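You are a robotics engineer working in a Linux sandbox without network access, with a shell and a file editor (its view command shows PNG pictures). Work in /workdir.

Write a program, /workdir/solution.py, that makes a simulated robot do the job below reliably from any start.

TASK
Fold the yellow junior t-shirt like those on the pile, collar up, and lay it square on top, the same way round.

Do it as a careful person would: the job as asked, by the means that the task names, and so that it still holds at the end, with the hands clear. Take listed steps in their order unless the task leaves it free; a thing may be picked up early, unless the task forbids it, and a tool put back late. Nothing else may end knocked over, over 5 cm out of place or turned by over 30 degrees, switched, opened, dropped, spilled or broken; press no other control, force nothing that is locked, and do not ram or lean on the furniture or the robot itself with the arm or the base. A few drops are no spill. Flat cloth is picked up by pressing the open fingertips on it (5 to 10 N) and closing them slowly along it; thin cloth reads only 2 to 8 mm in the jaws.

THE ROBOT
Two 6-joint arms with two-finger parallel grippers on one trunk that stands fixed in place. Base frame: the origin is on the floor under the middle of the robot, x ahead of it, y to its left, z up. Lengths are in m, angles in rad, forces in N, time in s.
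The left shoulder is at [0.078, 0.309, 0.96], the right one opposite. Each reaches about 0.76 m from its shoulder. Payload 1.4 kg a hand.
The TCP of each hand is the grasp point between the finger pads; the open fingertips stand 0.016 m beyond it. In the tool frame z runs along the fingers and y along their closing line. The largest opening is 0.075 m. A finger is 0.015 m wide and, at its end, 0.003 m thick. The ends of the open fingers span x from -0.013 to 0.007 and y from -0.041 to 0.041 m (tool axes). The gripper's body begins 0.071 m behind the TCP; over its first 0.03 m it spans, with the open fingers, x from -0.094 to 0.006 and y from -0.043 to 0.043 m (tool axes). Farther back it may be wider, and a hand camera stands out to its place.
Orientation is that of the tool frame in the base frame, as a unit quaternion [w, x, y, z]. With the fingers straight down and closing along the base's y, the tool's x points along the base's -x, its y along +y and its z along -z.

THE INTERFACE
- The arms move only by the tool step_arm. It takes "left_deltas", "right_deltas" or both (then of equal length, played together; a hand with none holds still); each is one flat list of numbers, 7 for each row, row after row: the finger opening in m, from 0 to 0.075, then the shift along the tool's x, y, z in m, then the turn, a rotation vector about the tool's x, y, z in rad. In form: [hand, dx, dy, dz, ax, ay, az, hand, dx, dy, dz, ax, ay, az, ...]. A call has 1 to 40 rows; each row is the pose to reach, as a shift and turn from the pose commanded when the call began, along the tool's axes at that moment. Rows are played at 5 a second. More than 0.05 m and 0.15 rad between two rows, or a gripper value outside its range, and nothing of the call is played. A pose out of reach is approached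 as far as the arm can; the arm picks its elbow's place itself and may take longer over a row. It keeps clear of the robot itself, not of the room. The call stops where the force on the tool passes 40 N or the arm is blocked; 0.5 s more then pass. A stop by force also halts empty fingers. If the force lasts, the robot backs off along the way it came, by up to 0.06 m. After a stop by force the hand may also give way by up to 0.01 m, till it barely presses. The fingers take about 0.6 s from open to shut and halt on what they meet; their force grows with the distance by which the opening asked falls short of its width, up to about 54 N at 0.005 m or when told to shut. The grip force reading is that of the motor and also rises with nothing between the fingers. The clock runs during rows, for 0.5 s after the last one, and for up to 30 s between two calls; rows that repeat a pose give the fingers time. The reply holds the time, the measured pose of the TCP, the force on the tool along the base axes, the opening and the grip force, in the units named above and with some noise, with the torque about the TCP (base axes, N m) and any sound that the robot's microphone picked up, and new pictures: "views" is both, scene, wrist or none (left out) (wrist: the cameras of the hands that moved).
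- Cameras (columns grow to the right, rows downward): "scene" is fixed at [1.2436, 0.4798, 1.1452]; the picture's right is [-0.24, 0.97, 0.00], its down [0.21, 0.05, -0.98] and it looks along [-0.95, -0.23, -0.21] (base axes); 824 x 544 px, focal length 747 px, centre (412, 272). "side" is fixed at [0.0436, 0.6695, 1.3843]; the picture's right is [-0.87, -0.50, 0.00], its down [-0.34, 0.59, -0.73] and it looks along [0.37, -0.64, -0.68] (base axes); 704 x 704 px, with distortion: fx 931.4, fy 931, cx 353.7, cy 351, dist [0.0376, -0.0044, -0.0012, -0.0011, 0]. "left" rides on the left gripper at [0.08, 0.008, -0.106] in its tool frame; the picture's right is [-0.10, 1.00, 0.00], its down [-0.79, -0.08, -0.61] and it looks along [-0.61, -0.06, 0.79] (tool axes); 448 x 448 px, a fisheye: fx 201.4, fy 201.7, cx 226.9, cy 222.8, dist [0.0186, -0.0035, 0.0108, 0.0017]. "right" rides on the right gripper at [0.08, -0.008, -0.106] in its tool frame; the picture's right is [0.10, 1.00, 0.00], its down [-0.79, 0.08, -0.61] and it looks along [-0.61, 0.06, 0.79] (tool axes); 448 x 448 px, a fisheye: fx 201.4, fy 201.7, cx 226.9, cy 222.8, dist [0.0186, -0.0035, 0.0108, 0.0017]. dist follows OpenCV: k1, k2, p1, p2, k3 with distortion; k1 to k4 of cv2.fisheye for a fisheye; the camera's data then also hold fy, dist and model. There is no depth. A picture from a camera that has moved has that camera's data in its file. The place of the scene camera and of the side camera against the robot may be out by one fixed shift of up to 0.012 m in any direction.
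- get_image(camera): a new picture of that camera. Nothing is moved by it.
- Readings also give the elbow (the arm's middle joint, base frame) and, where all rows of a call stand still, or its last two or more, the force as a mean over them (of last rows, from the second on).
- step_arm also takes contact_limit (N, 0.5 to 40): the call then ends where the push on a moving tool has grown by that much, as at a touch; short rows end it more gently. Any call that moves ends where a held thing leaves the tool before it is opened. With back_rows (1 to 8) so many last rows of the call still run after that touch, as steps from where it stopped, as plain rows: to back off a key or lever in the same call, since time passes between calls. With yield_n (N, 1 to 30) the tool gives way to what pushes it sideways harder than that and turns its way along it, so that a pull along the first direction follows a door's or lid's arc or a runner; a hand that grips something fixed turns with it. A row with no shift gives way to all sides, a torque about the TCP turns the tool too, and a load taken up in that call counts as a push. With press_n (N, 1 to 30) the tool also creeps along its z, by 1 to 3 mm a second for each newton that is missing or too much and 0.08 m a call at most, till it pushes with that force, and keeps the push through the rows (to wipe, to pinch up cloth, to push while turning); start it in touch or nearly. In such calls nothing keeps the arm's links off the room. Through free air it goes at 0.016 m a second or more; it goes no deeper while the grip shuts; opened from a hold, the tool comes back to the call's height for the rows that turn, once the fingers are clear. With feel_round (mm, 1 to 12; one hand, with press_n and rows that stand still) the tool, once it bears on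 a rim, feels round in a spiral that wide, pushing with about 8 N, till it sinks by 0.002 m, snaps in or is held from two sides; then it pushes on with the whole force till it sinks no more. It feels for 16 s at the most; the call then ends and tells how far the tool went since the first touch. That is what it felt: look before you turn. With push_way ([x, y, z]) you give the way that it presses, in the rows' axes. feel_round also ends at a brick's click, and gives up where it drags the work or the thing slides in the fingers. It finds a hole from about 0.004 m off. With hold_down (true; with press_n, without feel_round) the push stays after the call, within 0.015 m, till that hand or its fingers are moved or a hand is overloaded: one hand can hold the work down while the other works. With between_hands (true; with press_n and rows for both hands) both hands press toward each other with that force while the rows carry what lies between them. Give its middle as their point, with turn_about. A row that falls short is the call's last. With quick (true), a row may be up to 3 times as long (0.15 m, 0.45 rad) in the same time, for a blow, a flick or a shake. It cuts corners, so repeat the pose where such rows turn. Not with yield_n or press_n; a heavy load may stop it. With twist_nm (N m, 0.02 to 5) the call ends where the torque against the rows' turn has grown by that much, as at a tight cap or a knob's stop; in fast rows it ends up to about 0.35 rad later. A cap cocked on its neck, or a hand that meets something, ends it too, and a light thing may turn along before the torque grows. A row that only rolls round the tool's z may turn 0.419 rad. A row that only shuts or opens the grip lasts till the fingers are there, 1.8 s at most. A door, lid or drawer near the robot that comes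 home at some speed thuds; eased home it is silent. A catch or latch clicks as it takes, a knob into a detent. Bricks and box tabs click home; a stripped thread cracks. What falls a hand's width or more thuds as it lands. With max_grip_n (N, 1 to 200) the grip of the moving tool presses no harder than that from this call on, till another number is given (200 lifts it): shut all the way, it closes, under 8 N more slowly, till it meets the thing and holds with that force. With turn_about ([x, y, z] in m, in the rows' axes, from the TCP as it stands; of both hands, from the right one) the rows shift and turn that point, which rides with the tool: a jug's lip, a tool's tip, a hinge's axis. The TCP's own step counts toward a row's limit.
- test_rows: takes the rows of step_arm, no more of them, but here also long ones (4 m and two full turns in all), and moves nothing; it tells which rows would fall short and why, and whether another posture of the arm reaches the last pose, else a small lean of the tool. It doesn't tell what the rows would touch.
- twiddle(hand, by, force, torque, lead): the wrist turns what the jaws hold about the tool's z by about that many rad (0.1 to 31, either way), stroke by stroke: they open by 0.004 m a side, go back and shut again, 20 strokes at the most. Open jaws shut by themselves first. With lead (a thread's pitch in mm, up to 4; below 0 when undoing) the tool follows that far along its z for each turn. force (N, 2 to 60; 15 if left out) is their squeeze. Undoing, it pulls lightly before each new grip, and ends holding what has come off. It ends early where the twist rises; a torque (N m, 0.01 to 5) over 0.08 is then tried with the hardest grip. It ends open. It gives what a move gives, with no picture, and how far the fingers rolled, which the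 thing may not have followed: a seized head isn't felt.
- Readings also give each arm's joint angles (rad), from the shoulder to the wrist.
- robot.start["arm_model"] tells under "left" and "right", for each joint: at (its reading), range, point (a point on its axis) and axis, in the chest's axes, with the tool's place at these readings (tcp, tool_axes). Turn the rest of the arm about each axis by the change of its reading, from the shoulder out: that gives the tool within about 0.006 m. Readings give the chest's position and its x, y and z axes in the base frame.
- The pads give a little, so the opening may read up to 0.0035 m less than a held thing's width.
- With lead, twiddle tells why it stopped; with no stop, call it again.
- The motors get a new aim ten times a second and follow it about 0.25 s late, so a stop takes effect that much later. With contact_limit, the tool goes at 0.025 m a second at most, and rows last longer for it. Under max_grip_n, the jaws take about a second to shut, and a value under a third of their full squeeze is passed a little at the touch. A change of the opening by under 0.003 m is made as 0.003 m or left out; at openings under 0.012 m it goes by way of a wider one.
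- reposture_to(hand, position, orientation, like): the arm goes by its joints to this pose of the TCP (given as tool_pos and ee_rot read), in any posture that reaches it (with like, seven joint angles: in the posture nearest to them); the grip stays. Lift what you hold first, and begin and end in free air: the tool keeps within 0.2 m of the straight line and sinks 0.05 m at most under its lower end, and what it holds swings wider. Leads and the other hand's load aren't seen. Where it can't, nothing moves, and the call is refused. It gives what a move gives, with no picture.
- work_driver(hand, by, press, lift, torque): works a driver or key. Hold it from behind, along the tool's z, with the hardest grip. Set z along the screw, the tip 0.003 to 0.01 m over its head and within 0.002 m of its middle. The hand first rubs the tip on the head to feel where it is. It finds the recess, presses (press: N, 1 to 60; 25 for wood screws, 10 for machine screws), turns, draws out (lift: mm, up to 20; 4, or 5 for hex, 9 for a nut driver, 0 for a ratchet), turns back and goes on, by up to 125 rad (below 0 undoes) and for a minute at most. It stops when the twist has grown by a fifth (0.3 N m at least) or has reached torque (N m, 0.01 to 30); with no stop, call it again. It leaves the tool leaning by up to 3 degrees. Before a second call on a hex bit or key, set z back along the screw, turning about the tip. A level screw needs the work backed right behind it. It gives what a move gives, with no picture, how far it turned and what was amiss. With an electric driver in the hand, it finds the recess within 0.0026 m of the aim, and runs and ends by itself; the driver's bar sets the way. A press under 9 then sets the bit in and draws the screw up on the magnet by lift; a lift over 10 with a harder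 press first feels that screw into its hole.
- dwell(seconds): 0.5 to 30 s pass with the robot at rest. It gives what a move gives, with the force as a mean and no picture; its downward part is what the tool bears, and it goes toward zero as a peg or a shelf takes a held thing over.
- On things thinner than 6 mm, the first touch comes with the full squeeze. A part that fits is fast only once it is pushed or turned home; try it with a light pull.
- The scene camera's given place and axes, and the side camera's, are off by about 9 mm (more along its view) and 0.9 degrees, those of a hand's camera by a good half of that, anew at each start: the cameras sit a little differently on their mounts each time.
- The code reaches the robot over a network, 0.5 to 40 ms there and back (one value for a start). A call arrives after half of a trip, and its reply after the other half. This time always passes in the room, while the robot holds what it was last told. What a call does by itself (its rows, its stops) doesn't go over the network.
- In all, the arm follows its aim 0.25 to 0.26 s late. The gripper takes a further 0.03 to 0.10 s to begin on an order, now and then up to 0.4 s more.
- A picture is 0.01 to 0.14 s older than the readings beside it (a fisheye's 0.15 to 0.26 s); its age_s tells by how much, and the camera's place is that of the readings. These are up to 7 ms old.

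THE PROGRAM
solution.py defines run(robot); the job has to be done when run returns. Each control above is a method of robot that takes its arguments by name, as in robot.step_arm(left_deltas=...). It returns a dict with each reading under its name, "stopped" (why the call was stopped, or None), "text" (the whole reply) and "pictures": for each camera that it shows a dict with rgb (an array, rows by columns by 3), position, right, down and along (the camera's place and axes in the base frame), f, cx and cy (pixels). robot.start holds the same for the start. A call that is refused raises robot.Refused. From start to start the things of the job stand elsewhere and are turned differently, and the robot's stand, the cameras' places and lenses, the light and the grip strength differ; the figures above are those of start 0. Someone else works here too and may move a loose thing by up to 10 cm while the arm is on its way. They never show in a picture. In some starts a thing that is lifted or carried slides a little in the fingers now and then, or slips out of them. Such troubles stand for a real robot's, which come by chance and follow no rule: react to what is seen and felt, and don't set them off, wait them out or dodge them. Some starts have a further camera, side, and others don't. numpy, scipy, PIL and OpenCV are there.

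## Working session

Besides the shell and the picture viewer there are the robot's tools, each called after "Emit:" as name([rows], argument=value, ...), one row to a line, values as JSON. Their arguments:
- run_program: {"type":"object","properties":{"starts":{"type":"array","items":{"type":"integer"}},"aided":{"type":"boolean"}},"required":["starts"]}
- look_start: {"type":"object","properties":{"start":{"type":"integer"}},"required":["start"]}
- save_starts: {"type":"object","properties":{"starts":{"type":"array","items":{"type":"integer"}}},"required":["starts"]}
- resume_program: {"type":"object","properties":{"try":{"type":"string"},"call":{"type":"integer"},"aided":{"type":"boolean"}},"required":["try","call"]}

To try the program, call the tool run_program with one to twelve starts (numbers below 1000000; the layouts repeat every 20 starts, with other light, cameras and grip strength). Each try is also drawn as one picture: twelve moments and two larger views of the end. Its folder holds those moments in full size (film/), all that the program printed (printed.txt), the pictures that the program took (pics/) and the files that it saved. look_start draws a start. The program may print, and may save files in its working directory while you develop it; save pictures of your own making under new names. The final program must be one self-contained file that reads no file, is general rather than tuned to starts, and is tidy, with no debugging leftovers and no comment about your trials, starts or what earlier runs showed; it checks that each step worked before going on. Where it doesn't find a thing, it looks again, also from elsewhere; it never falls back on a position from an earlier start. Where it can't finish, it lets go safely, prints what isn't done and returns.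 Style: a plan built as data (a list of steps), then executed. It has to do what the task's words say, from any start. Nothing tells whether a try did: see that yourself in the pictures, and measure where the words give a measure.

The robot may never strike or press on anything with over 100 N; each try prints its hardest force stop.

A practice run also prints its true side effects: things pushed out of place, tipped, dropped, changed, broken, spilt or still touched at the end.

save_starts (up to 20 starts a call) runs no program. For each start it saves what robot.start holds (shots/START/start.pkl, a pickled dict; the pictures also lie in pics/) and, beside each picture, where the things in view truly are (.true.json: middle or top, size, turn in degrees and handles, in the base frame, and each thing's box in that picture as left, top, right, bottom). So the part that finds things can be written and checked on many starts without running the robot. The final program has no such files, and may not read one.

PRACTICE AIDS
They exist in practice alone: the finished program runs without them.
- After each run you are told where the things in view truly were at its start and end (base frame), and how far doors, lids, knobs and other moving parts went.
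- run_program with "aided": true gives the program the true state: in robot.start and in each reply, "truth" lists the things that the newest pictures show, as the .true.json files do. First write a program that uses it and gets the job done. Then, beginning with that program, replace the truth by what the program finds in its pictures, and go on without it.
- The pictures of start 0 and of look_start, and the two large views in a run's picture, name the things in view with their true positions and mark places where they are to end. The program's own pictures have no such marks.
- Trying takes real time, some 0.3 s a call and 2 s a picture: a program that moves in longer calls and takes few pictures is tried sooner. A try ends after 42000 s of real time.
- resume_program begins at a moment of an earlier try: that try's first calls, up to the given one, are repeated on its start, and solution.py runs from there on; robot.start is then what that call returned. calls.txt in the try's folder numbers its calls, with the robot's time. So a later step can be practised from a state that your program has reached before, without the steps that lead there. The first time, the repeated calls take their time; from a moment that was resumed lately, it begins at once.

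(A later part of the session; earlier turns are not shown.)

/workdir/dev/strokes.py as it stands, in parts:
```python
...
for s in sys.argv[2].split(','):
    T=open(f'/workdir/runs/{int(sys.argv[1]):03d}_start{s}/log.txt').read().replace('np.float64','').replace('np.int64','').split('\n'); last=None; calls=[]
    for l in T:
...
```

```bash
cd /workdir
for d in runs/071_start*; do echo == $d; grep -v '^  \[' $d/log.txt | grep -E 'SETBACK|CRASH|took|half|flat|!' | cut -c1-200 | sed 's/Place(middle=array//; s/heading=np.float64//; s/np.float64//g' | sed -E 's/([0-9]\.[0-9]{4})[0-9]+/\1/g' | tr '\n' ';' | sed 's/  */ /g'; echo; done; rm -f v/s.png; python3 dev/laid.py hl 380 71
```

```text
== runs/071_start101
 took [0.0037, 0.0034]; took [0.0039, 0.0032];>> fold_in_half; flat ([0.555, 0.098, 0. ]), (0.0323)) [-0.152 0.161] 1.0 0.1255; took [0.0032, 0.003]; half ([ 0.514, -0.02 , 0. ]), (1.0385)) -0.1287 0.1115 ((-0.1287), (0.1115; took [0.0046, 0.0046];
== runs/071_start102
 took [0.0037, 0.0037]; took [0.0027, 0.0031];>> fold_in_half; flat ([0.563, 0.17 , 0. ]), (7.6327e-17)) [-0.152 0.164] 0.9997 0.1267; took [0.0032, 0.0032]; half ([0.506, 0.012, 0. ]), (0.9834)) -0.1196 0.1128 ((-0.1196), (0.1128)) ; took [0.0065, 0.0065];
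== runs/071_start105
 took [0.0039, 0.0037]; took [0.0032, 0.0031];>> fold_in_half; flat ([0.566, 0.127, 0. ]), (0.0372)) [-0.154 0.165] 1.0 0.1299; took [0.0034, 0.0035]; half ([ 0.505, -0.032, 0. ]), (1.0124)) -0.1152 0.1114 ((-0.1152), (0.1114; took [0.0065, 0.0062];
== runs/071_start108
 took [0.0034, 0.004]; took [0.0034, 0.0028];>> fold_in_half; flat ([0.558, 0.111, 0. ]), (0.1196)) [-0.154 0.167] 1.0 0.1218; took [0.0032, 0.0028]; half ([ 0.502, -0.025, 0. ]), (1.0021)) -0.1170 0.1111 ((-0.1170), (0.1111; took [0.0062, 0.0066];
== runs/071_start109
 took [0.0037, 0.0034]; took [0.0032, 0.0032];>> fold_in_half; flat ([0.562, 0.167, 0. ]), (0.0118)) [-0.159 0.162] 1.0 0.1242; took [0.003, 0.0033]; half ([0.506, 0.015, 0. ]), (0.9563)) -0.1228 0.1083 ((-0.1228), (0.1083)) 1; took [0.0072, 0.006];
== runs/071_start111
 took [0.0036, 0.0036]; took [0.0031, 0.0031];>> fold_in_half; flat ([0.571, 0.09 , 0. ]), (0.0334)) [-0.154 0.168] 1.0 0.1352; took [0.0034, 0.0036]; half ([ 0.508, -0.031, 0. ]), (1.0556)) -0.1173 0.1143 ((-0.1173), (0.1143; took [0.0062, 0.0062];
== runs/071_start112
 took [0.0037, 0.0035]; took [0.0025, 0.003];>> fold_in_half; flat ([0.56 , 0.104, 0. ]), (0.0746)) [-0.157 0.163] 1.0 0.1291; took [0.0032, 0.0035]; half ([0.511, 0.015, 0. ]), (0.8315)) -0.1177 0.1084 ((-0.1177), (0.1084)) ; took [0.0053, 0.006];
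== runs/071_start113
 took [0.0036, 0.0036]; took [0.0022, 0.004];>> fold_in_half; flat ([0.561, 0.199, 0. ]), (-0.2998)) [-0.15 0.166] 1.0 0.1214; took [0.0032, 0.003]; half ([0.511, 0.06 , 0. ]), (0.8334)) -0.1229 0.1075 ((-0.1229), (0.1075)) 1.0; took [0.0064, 0.0056];
== runs/071_start115
 took [0.0035, 0.0035]; took [0.0027, 0.0026];>> fold_in_half; flat ([0.566, 0.138, 0. ]), (0.0459)) [-0.153 0.166] 1.0 0.1274; took [0.0033, 0.0032]; half ([ 0.502, -0.024, 0. ]), (1.0067)) -0.1195 0.1121 ((-0.1195), (0.1121; took [0.0056, 0.0056];
== runs/071_start117
 took [0.0038, 0.004]; took [0.0031, 0.0035];>> fold_in_half; flat ([0.557, 0.174, 0. ]), (-0.2595)) [-0.158 0.16 ] 1.0 0.1313; took [0.0034, 0.0034]; half ([0.51 , 0.052, 0. ]), (1.0473)) -0.1211 0.1128 ((-0.1211), (0.1128)) ; took [0.006, 0.0061];
071_start101 mid [-10, -3, 16] size None yaw None corners [[105, 95, 5], [-98, 95, 24], [-89, -113, 9], [95, -92, 1]] top 0.843
071_start102 mid [-2, -5, 14] size None yaw None corners [[99, 101, 14], [-101, 86, 39], [-78, -109, 20], [96, -109, -3]] top 0.851
071_start105 mid [-8, -3, 14] size None yaw None corners [[102, 94, 14], [-102, 97, 25], [-89, -101, 7], [88, -90, 7]] top 0.848
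071_start108 mid [-4, -2, 16] size None yaw None corners [[97, 87, 19], [-103, 92, 27], [-110, -64, 31], [94, -100, 11]] top 0.846
071_start109 mid [-11, 1, 16] size None yaw None corners [[102, 98, 14], [-105, 94, 34], [-89, -96, 4], [114, -60, 15]] top 0.848
071_start111 mid [-10, -4, 15] size None yaw None corners [[101, 92, 15], [-114, 88, 16], [-68, -113, 15], [94, -57, 44]] top 0.853
071_start112 mid [-19, -3, 15] size None yaw None corners [[98, 97, 8], [-111, 87, 33], [-114, -104, 5], [106, -62, 7]] top 0.849
071_start113 mid [-17, 4, 16] size None yaw None corners [[91, 90, 12], [-99, 92, 40], [-123, -68, 25], [90, -80, 7]] top 0.847
071_start115 mid [-10, 1, 14] size None yaw None corners [[96, 91, 11], [-112, 91, 29], [-112, -71, 23], [88, -97, -1]] top 0.851
071_start117 mid [-12, -3, 13] size None yaw None corners [[103, 94, 14], [-103, 91, 26], [-95, -110, 4], [77, -98, 11]] top 0.839
```

View /workdir/v/s.png

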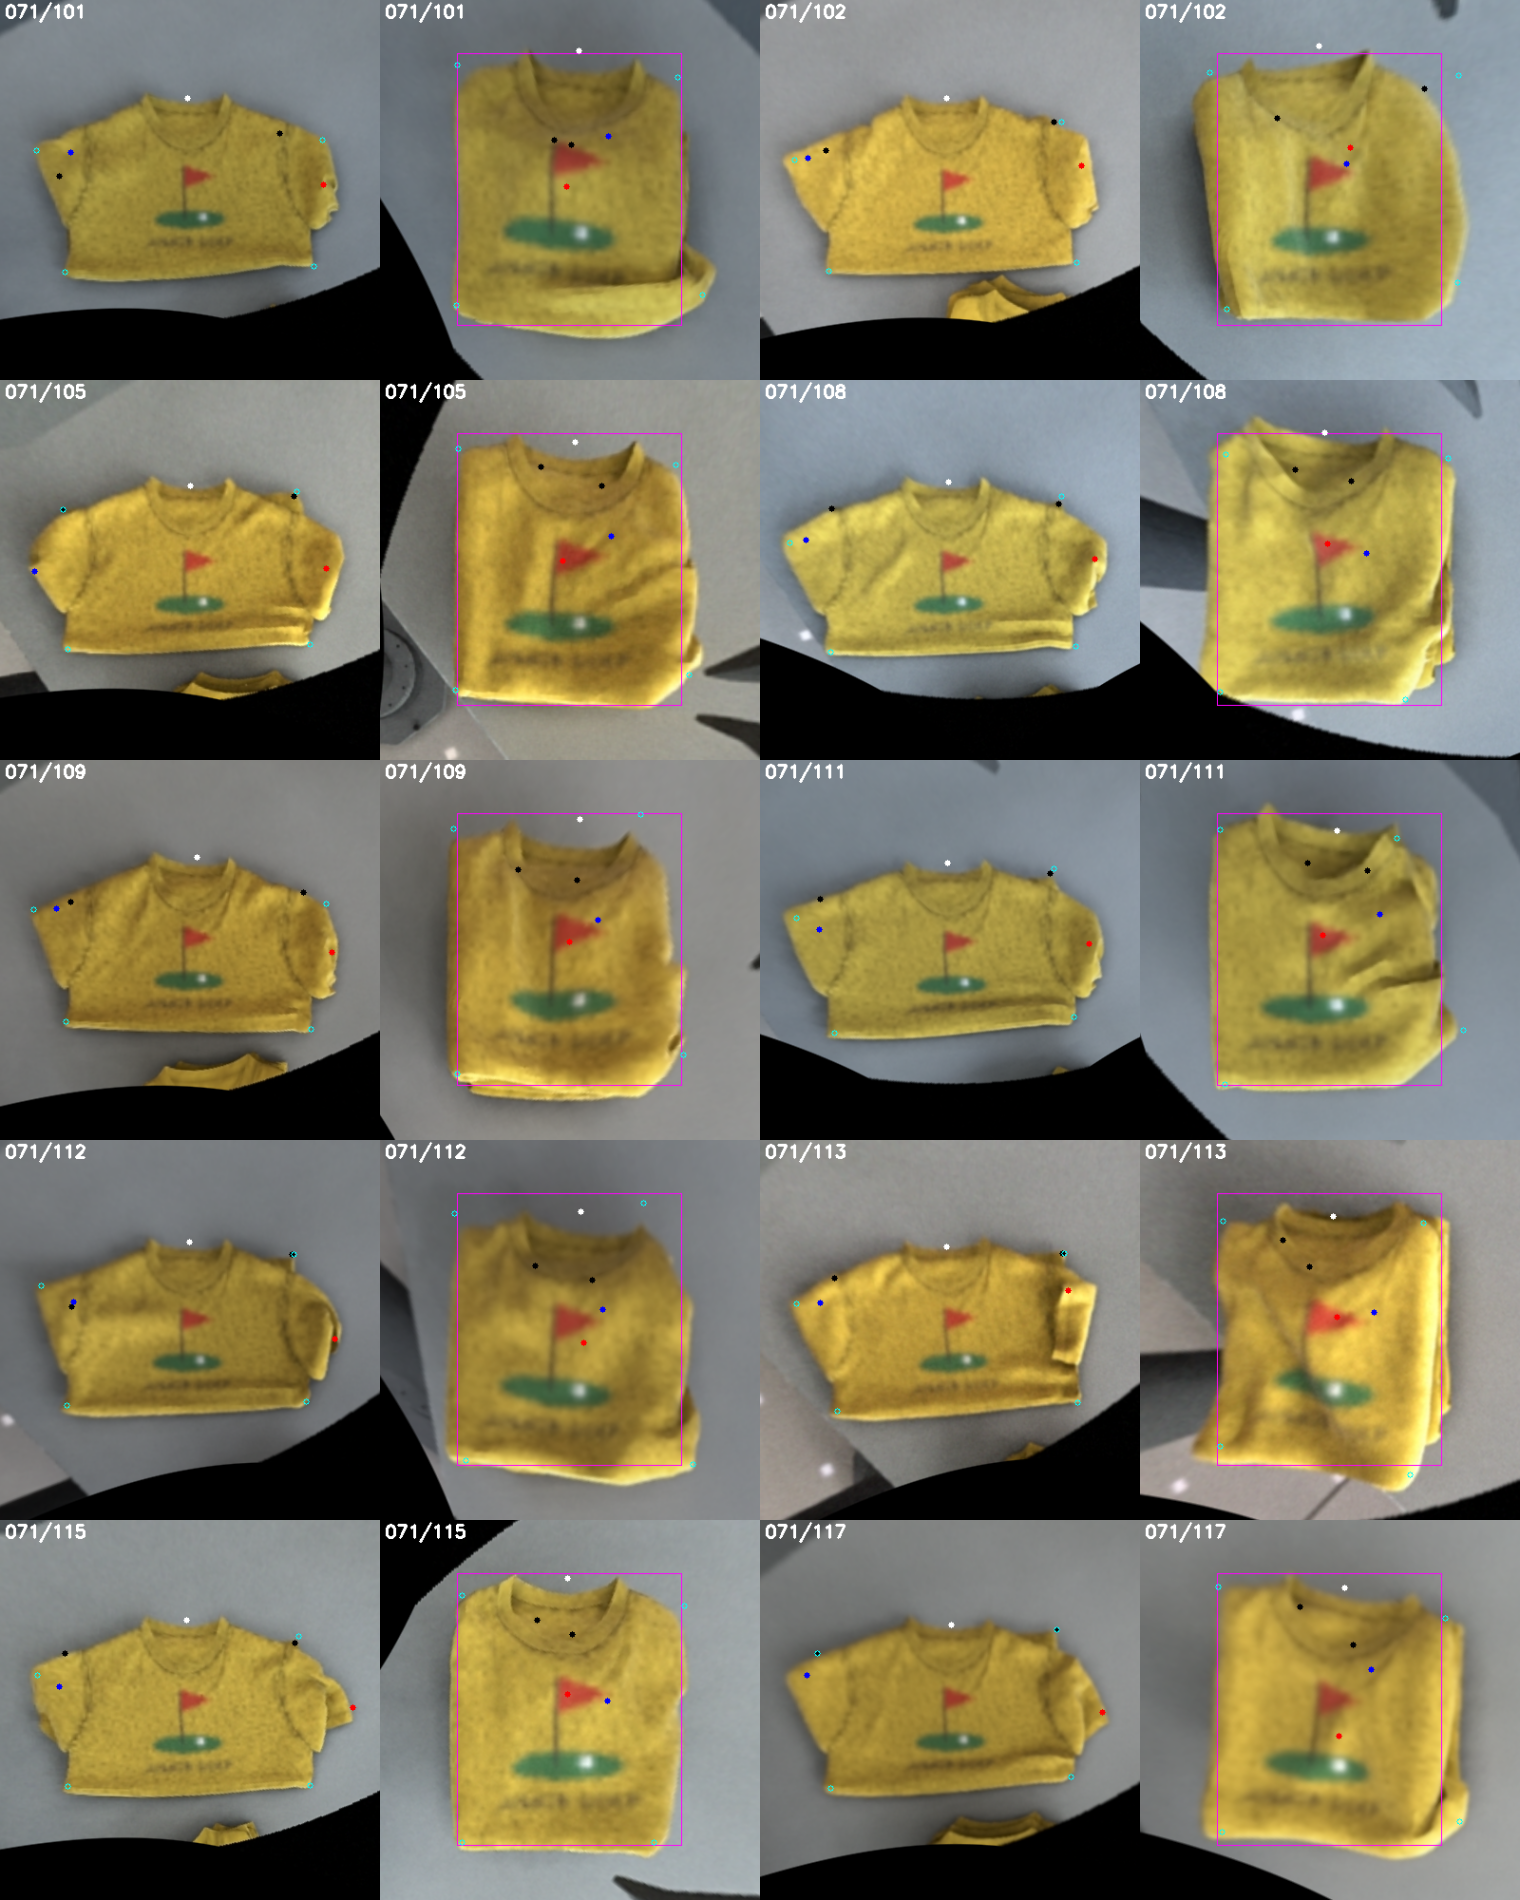

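```bash
cd /workdir && wc -l src/*.py && cat src/a_head.py src/b_arm.py
```

```text
   98 src/a_head.py
  395 src/b_arm.py
  247 src/c_view.py
  199 src/d_find.py
  152 src/e_push.py
  102 src/f_site.py
  301 src/g_job.py
   47 src/h_plan.py
 1541 total
"""Fold the loose t-shirt like those on the pile and lay it square on top."""
import re
from collections import namedtuple

import cv2
import numpy as np
from numpy import radians as rad
from scipy import ndimage
from scipy.optimize import least_squares, minimize
from scipy.spatial import ConvexHull
from scipy.spatial.transform import Rotation

HANDS = ("left", "right")
TABLE = 0.738  # height of the table top
TRAVEL = 0.90  # fingertips at this height clear all that lies on the table
PILE_TOP = 0.802
HALF = np.array([0.1145, 0.0945])  # half the pile's length and width
PRINT_LEVEL = 0.793  # height of the print on the pile
# The middles of the print's flag and green from the middle of a folded shirt: toward the collar, to the left.
FLAG, GREEN = np.array([0.003, -0.007, 0.0]), np.array([-0.056, 0.0015, 0.0])
UP = np.array([0.0, 0.0, 1.0])

Pose = namedtuple("Pose", "tip frame")
Place = namedtuple("Place", "middle heading")  # on the table; a shirt's heading points to its collar


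class Setback(Exception):
    """A step did not work and has to be done again."""


class Crumpled(Setback):
    """The shirt has to be opened out anew."""


def unit(angle):
    return np.stack([np.cos(angle), np.sin(angle), np.zeros_like(angle, float)], -1)


def at(point, z):
    return np.array([point[0], point[1], z])


def bearing(vector):
    return np.arctan2(vector[..., 1], vector[..., 0])


def wrap(angle):
    return (angle + np.pi) % (2 * np.pi) - np.pi


def length(vector):
    return np.linalg.norm(vector, axis=-1)


def combinations(*values):
    """Every combination of the values, as one flat array for each."""
    return [grid.ravel() for grid in np.meshgrid(*values, indexing="ij")]


def select(record, index):
    return type(record)(*(field[index] for field in record))


def turn(axis, angle):
    """Rotation matrices about the base axis 0, 1 or 2."""
< truncated lines 146-296 >
...""
        return self.errors[:6] + self.errors[6:12] * self.weight(q)

    def as_read(self, q):
        return q - self.misreading(q - self.misreading(q))

    def pressing(self, q, force):
        """The aim under which the soft arm stays at q and pushes with that force."""
        return q + self.torques(q, self.pose(q).tip, force[..., None, :]) / self.STIFFNESS

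    def trailing(self, path):
        """By how much the joints stay short of their aim along a path, from its second posture on."""
        senses = np.tanh(np.diff(path, axis=0) / (0.3 * length(np.diff(self.pose(path).tip, axis=0))[:, None] + 1e-6))
        return np.vstack([np.zeros(6), (self.FRICTION + self.FRICTION_BY_WEIGHT * self.weight(path[1:])) * senses - self.SAG])


def gap(left, right):
    """Clearance between two arms given as balls."""
    radii = Arm.BALLS[:, 4]
    distance = np.linalg.norm(left[..., :, None, :] - right[..., None, :, :], axis=-1)
    return (distance - radii[:, None] - radii).min((-1, -2))


class Motion:
    """Moves the arms. Poses are true ones; what the motors are told is corrected for their errors."""

    LEANS = rad(np.array([(out, side) for out in np.arange(-40, 105, 4) for side in np.arange(-32, 33, 8)]))
    GAP = 0.028
    log = staticmethod(lambda *a: None)  # DEV

    def __init__(self, robot):
        self.robot = robot
        self.reply = robot.start
        self.arms = {hand: Arm(hand) for hand in HANDS}
        self.aim = {hand: self.reading(hand) for hand in HANDS}
        self.jaws = {hand: min(0.075, self.opening(hand)) for hand in HANDS}

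    def reading(self, hand):
        w, x, y, z = self.reply[hand + "_ee_rot"]
        frame = Rotation.from_quat([x, y, z, w]).as_matrix()
        arm = self.arms[hand]
        return arm.solve(self.reply[hand + "_tool_pos"] + frame @ Arm.TIP + arm.errors[18:], frame)[0]

    def opening(self, hand):
        return self.reply[hand + "_opening"]

    def aimed(self, hand):
        return self.aim[hand] + self.arms[hand].misreading(self.aim[hand])

    def reached(self, hand):
        q = self.reading(hand)
        return q + self.arms[hand].misreading(q)

    def pose(self, hand):
        return self.arms[hand].pose(self.aimed(hand))

    def lag(self, hand):
        return self.arms[hand].pose(self.reached(hand)).tip - self.pose(hand).tip

    def height(self, hand):
        return self.arms[hand].pose(self.reached(hand)).tip[2]

    def play(self, rows, jaws=None, views="none", tries=3, **options):
        """Send rows of joint angles; jaws is one opening, or one for each row."""
        count = len(next(iter(rows.values())))
        deltas, ends = {}, {}
        for hand, q in rows.items():
            arm = self.arms[hand]
            aims = arm.as_read(np.asarray(q)[:40])
            openings = np.broadcast_to(self.jaws[hand] if jaws is None else jaws, count)[:40]
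            start, poses = arm.pose(self.aim[hand]), arm.pose(aims)
            shift = (poses.tip - start.tip - (poses.frame - start.frame) @ Arm.TIP) @ start.frame
            deltas[hand + "_deltas"] = np.column_stack([openings, shift, rotvec(start.frame, poses.frame)]).ravel().tolist()
            ends[hand] = aims[-1], float(openings[-1])
        self.reply = self.robot.step_arm(views=views if count <= 40 else "none", **deltas, **options)
        stopped, short = self.reply["stopped"], re.search(r"out of reach.*?row (\d+)", self.reply["text"])
        for hand, (aim, opening) in ends.items():
            self.aim[hand], self.jaws[hand] = aim, opening
            if stopped or short:
                self.aim_anew(hand, settle=not stopped)
        if stopped or (short and not tries):
            raise Setback(f"a move ended early ({stopped or 'out of reach'})")
        if short or count > 40:
            first, lead = (min(int(short[1]), count - 1), 3) if short else (40, 1)
            rest = {hand: [*np.linspace(self.aimed(hand), q[first], lead + 1)[1:], *q[first + 1:]] for hand, q in rows.items()}
            if np.ndim(jaws):
                jaws = [jaws[first]] * lead + list(jaws[first + 1:])
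            self.play(rest, jaws, views, tries - bool(short), **options)

    def aim_anew(self, hand, settle):
        """Take up the aim from where the hand is; after a pose out of reach the robot has to be told so."""
        self.aim[hand] = self.reading(hand)
        if settle:
            try:
                position, orientation, like = (np.asarray(self.reply[f"{hand}_{name}"]).tolist()
                                               for name in ("tool_pos", "ee_rot", "joint angles"))
                self.reply = self.robot.reposture_to(hand=hand, position=position, orientation=orientation, like=like)
            except self.robot.Refused:
                pass

    def follow(self, paths, speed, hold=0, **options):
        """Play closely spaced joint paths at a steady pace."""
        pace = 1e-6
        for hand, q in paths.items():
            tip, frame = self.arms[hand].pose(q)
            shifts = np.linalg.norm(np.diff(tip - frame @ Arm.TIP, axis=0), axis=1)
            turns = np.linalg.norm(rotvec(frame[:-1], frame[1:]), axis=1)
            pace = np.maximum(pace, np.maximum(shifts / (speed / 5), turns / 0.13))
        clock = np.r_[0, np.cumsum(pace)]
        count = int(np.ceil(clock[-1]))
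        times = np.arange(1, count + hold + 1) / count * clock[-1]
        self.play({hand: np.column_stack([np.interp(times, clock, joint) for joint in q.T])
                   for hand, q in paths.items()}, **options)

    def options(self, hand, pose, level, before=None):
        """Postures that lean away from a pose, with the cost of each."""
        arm = self.arms[hand]
        heading = bearing(pose.tip - arm.base)
        leans = self.LEANS @ [unit(heading - np.pi / 2), unit(heading)]
        q, frame, freedom = arm.postures(pose.tip, spin(leans) @ pose.frame)
        lowest = pose.tip[2] + (frame[:, 2] @ Arm.CORNERS.T).min(-1)
        fault = 40 * np.maximum(0, 0.1 - freedom) + 150 * np.maximum(0, TABLE + 0.025 - lowest)
        cost = self.LEANS ** 2 @ [1, 1.5] + level * frame[:, 2, 1] ** 2 + fault
        if before is not None:
            cost = cost + 0.3 * ((q - before) ** 2).sum(-1)
        return q, cost

    def pick(self, options):
        """The cheapest of the hands' postures that keep the arms apart, and their cost."""
        best = []
        for hand in HANDS:
            q, cost = options.get(hand, (self.aimed(hand)[None], np.zeros(1)))
            order = np.argsort(cost)[:60]
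            best.append((q[order], cost[order]))
        for count in (1, 12, 60):
            left, right = (self.arms[hand].balls(q[:count]) for hand, (q, _) in zip(HANDS, best))
            tight = np.maximum(0, self.GAP - gap(left[:, None], right[None]))
            if not tight.all():
                break
        total = best[0][1][:count, None] + best[1][1][None, :count] + 150 * tight
        picks = np.unravel_index(total.argmin(), total.shape)
        return {hand: q[i] for hand, (q, _), i in zip(HANDS, best, picks) if hand in options}, total.min()

    def choose(self, poses, level=0.0, before=None):
        """Joints as near to the poses as reach and room allow, and their cost."""
        return self.pick({hand: self.options(hand, pose, level, before and before[hand])
                          for hand, pose in poses.items()})

    def carry(self, waypoints, speed=0.15, exact=False, **options):
        """Move the fingertips along straight lines through waypoints, each a pose for each hand."""
        last = {hand: self.pose(hand) for hand in waypoints[0]}
        chosen = [{hand: self.aimed(hand) for hand in last}]
        for goal in waypoints:
            shifts = {hand: goal[hand].tip - last[hand].tip for hand in last}
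            turns = {hand: rotvec(last[hand].frame, goal[hand].frame) for hand in last}
            count = int(max(length(shifts[hand]) / 0.03 + length(turns[hand]) / 0.25 for hand in last)) + 1
            for share in np.arange(1, count + 1) / count:
                poses = {hand: Pose(tip + share * shifts[hand], frame @ spin(share * turns[hand]))
                         for hand, (tip, frame) in last.items()}
                chosen.append(self.choose(poses, before=chosen[-1])[0])
            last = goal
        paths = {hand: np.array([q[hand] for q in chosen]) for hand in last}
        self.follow({hand: q + exact * self.arms[hand].trailing(q) for hand, q in paths.items()}, speed, **options)

    def sweep(self, hand, poses, forces, speed):
        """Move one fingertip exactly along straight lines, making up for friction and for the forces it exerts."""
        def densely(first, rest):
            rows = np.vstack([first, rest])
            return np.vstack([first, *(np.linspace(a, b, 9)[1:] for a, b in zip(rows, rows[1:]))])

        arm, start = self.arms[hand], self.reached(hand)
        tips = densely(arm.pose(start).tip, poses.tip)
        q = arm.solve(tips, arm.pose(densely(start, arm.solve(*poses)[0])).frame)[0]
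        aims = arm.pressing(q, densely(np.zeros(3), forces)) + arm.trailing(q)
        self.follow({hand: np.vstack([self.aimed(hand), aims[1:]])}, speed)

    def push(self, hand, poses, forces):
        """From above, feel for the table, then go through these poses on it, just clear of it."""
        tip, frame = select(poses, [0])
        self.sweep(hand, Pose(tip + np.outer([0.05, 0.015, -0.01], UP), frame[[0, 0, 0]]), np.zeros((3, 3)), 0.08)
        level = self.height(hand) - tip[0, 2]
        self.log('    level %.4f' % level)  # DEV
        self.sweep(hand, Pose(poses.tip + (0.0055 + (level if -0.006 < level < 0.012 else 0)) * UP, poses.frame), forces, 0.06)
        self.log('    end %.4f' % (self.height(hand) - poses.tip[-1, 2] - level))  # DEV
        self.rise([hand])

    def shift(self, shifts, speed=0.15, **options):
        """Move hands by a vector each, without turning them."""
        poses = {hand: self.pose(hand) for hand in shifts}
        self.carry([{hand: Pose(tip + shifts[hand], frame) for hand, (tip, frame) in poses.items()}],
                   speed, **options)

    def glide(self, joints, **options):
        """Go through free air by the joints, on a route that keeps the arms apart and off the work."""
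        start = {hand: self.aimed(hand) for hand in HANDS}
        goal = {**start, **joints}
        parked = {hand: arm.parked for hand, arm in self.arms.items()}
        detours = [[], [{**start, "left": goal["left"]}], [{**start, "right": goal["right"]}],
                   [{**start, "left": parked["left"]}, {**goal, "left": parked["left"]}],
                   [{**start, "right": parked["right"]}, {**goal, "right": parked["right"]}], [parked]]
        routes = []
        for detour in detours:
            stops = [start, *detour, goal]
            paths = {hand: np.vstack([np.linspace(a[hand], b[hand], 30) for a, b in zip(stops, stops[1:])])
                     for hand in HANDS}
            routes.append((self.hazard(paths), len(routes), paths))
            if routes[-1][0] < 0.002:
                break
        paths = min(routes)[2]
        self.follow({hand: q for hand, q in paths.items() if hand in joints or np.ptp(q, axis=0).any()},
                    0.22, **options)

    def hazard(self, paths):
        """By how much a route comes too near the other arm, the robot's beam or the work."""
        def worse(values, enough):
            return max(0, min(enough, values[0], values[-1]) - values.min())

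        total = worse(gap(*(self.arms[hand].balls(paths[hand]) for hand in HANDS)), self.GAP)
        for hand, q in paths.items():
            tip, frame = self.arms[hand].pose(q)
            total += worse(tip[:, 2], TRAVEL - 0.03) + worse(self.arms[hand].freedom(q, 1, tip, frame), 0.05)
        return total

    def hover(self, spots, park=False):
        """Go to above these poses; the other hand may be sent out of the way."""
        options = {hand: (arm.parked[None], np.zeros(1)) for hand, arm in self.arms.items() if park}
        for hand, (tip, frame) in spots.items():
            options[hand] = self.options(hand, Pose(at(tip, max(TRAVEL - 0.01, tip[2] + 0.05)), frame), 0)
        self.glide(self.pick(options)[0])

    def rise(self, hands):
        self.shift({hand: max(0.02, TRAVEL - self.pose(hand).tip[2]) * UP for hand in hands}, 0.12)

    def touch(self, spots):
        """Lower the fingertips till they meet what lies at these poses; gives how they trailed in the air."""
        self.carry([{hand: Pose(tip + 0.03 * UP, frame) for hand, (tip, frame) in spots.items()}], 0.12, hold=1)
        lags = {hand: self.lag(hand) for hand in spots}
        free = dict(spots)
        for height in np.arange(0.002, -0.035, -0.008):
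            self.follow({hand: np.array([self.aimed(hand), self.arms[hand].solve(tip - lags[hand] + height * UP, frame)[0]])
                         for hand, (tip, frame) in free.items()}, 0.06)
            free = {hand: spot for hand, spot in free.items() if (self.lag(hand) - lags[hand])[2] < 0.004}
            if not free:
                return lags
        raise Setback("the fingertips met nothing")

    def levelled(self, spots):
        """Poses near these in which both fingertips of each hand are on one level, and their cost."""
        options, twists = {}, rad([0, -20, 20, -40, 40])
        for hand, (tip, frame) in spots.items():
            q, costs = zip(*(self.options(hand, Pose(tip, turn(2, twist) @ frame), 12) for twist in twists))
            options[hand] = np.concatenate(q), (costs + 1.5 * twists[:, None] ** 2).ravel()
        joints, cost = self.pick(options)
        return {hand: self.arms[hand].pose(q) for hand, q in joints.items()}, cost

    def pinch(self, spots, jaws, force=8.0):
        """Press the open fingertips on the cloth at these poses and close them along it."""
        self.jaws.update(dict.fromkeys(spots, jaws))
        self.hover(spots)
        lags = self.touch(spots)
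        rows = {}
        for hand, (tip, frame) in spots.items():
            arm = self.arms[hand]
            tip = at(tip, min(self.height(hand), tip[2] + 0.008)) - lags[hand] * [1, 1, 0.5]
            aim = arm.pressing(arm.solve(tip, frame)[0], -force * UP)
            rows[hand] = [(self.aimed(hand) + aim) / 2] + [aim - [0, 0.0005 * row, 0, 0, 0, 0] for row in range(7)]
        self.play(rows, [jaws] * 2 + [0] * 6, max_grip_n=40)

    def tension(self):
        """By how much the cloth between the hands holds them back."""
        across = self.pose("left").tip - self.pose("right").tip
        return (self.lag("right") - self.lag("left")) @ across / length(across)

    def let_go(self, hands, jaws=0.03):
        """Open the fingers, draw them back out of the cloth and rise."""
        self.play({hand: [self.aimed(hand)] * 3 for hand in hands}, jaws)
        self.shift({hand: -0.05 * self.pose(hand).frame[:, 2] for hand in hands}, 0.1)
        self.rise(hands)
```

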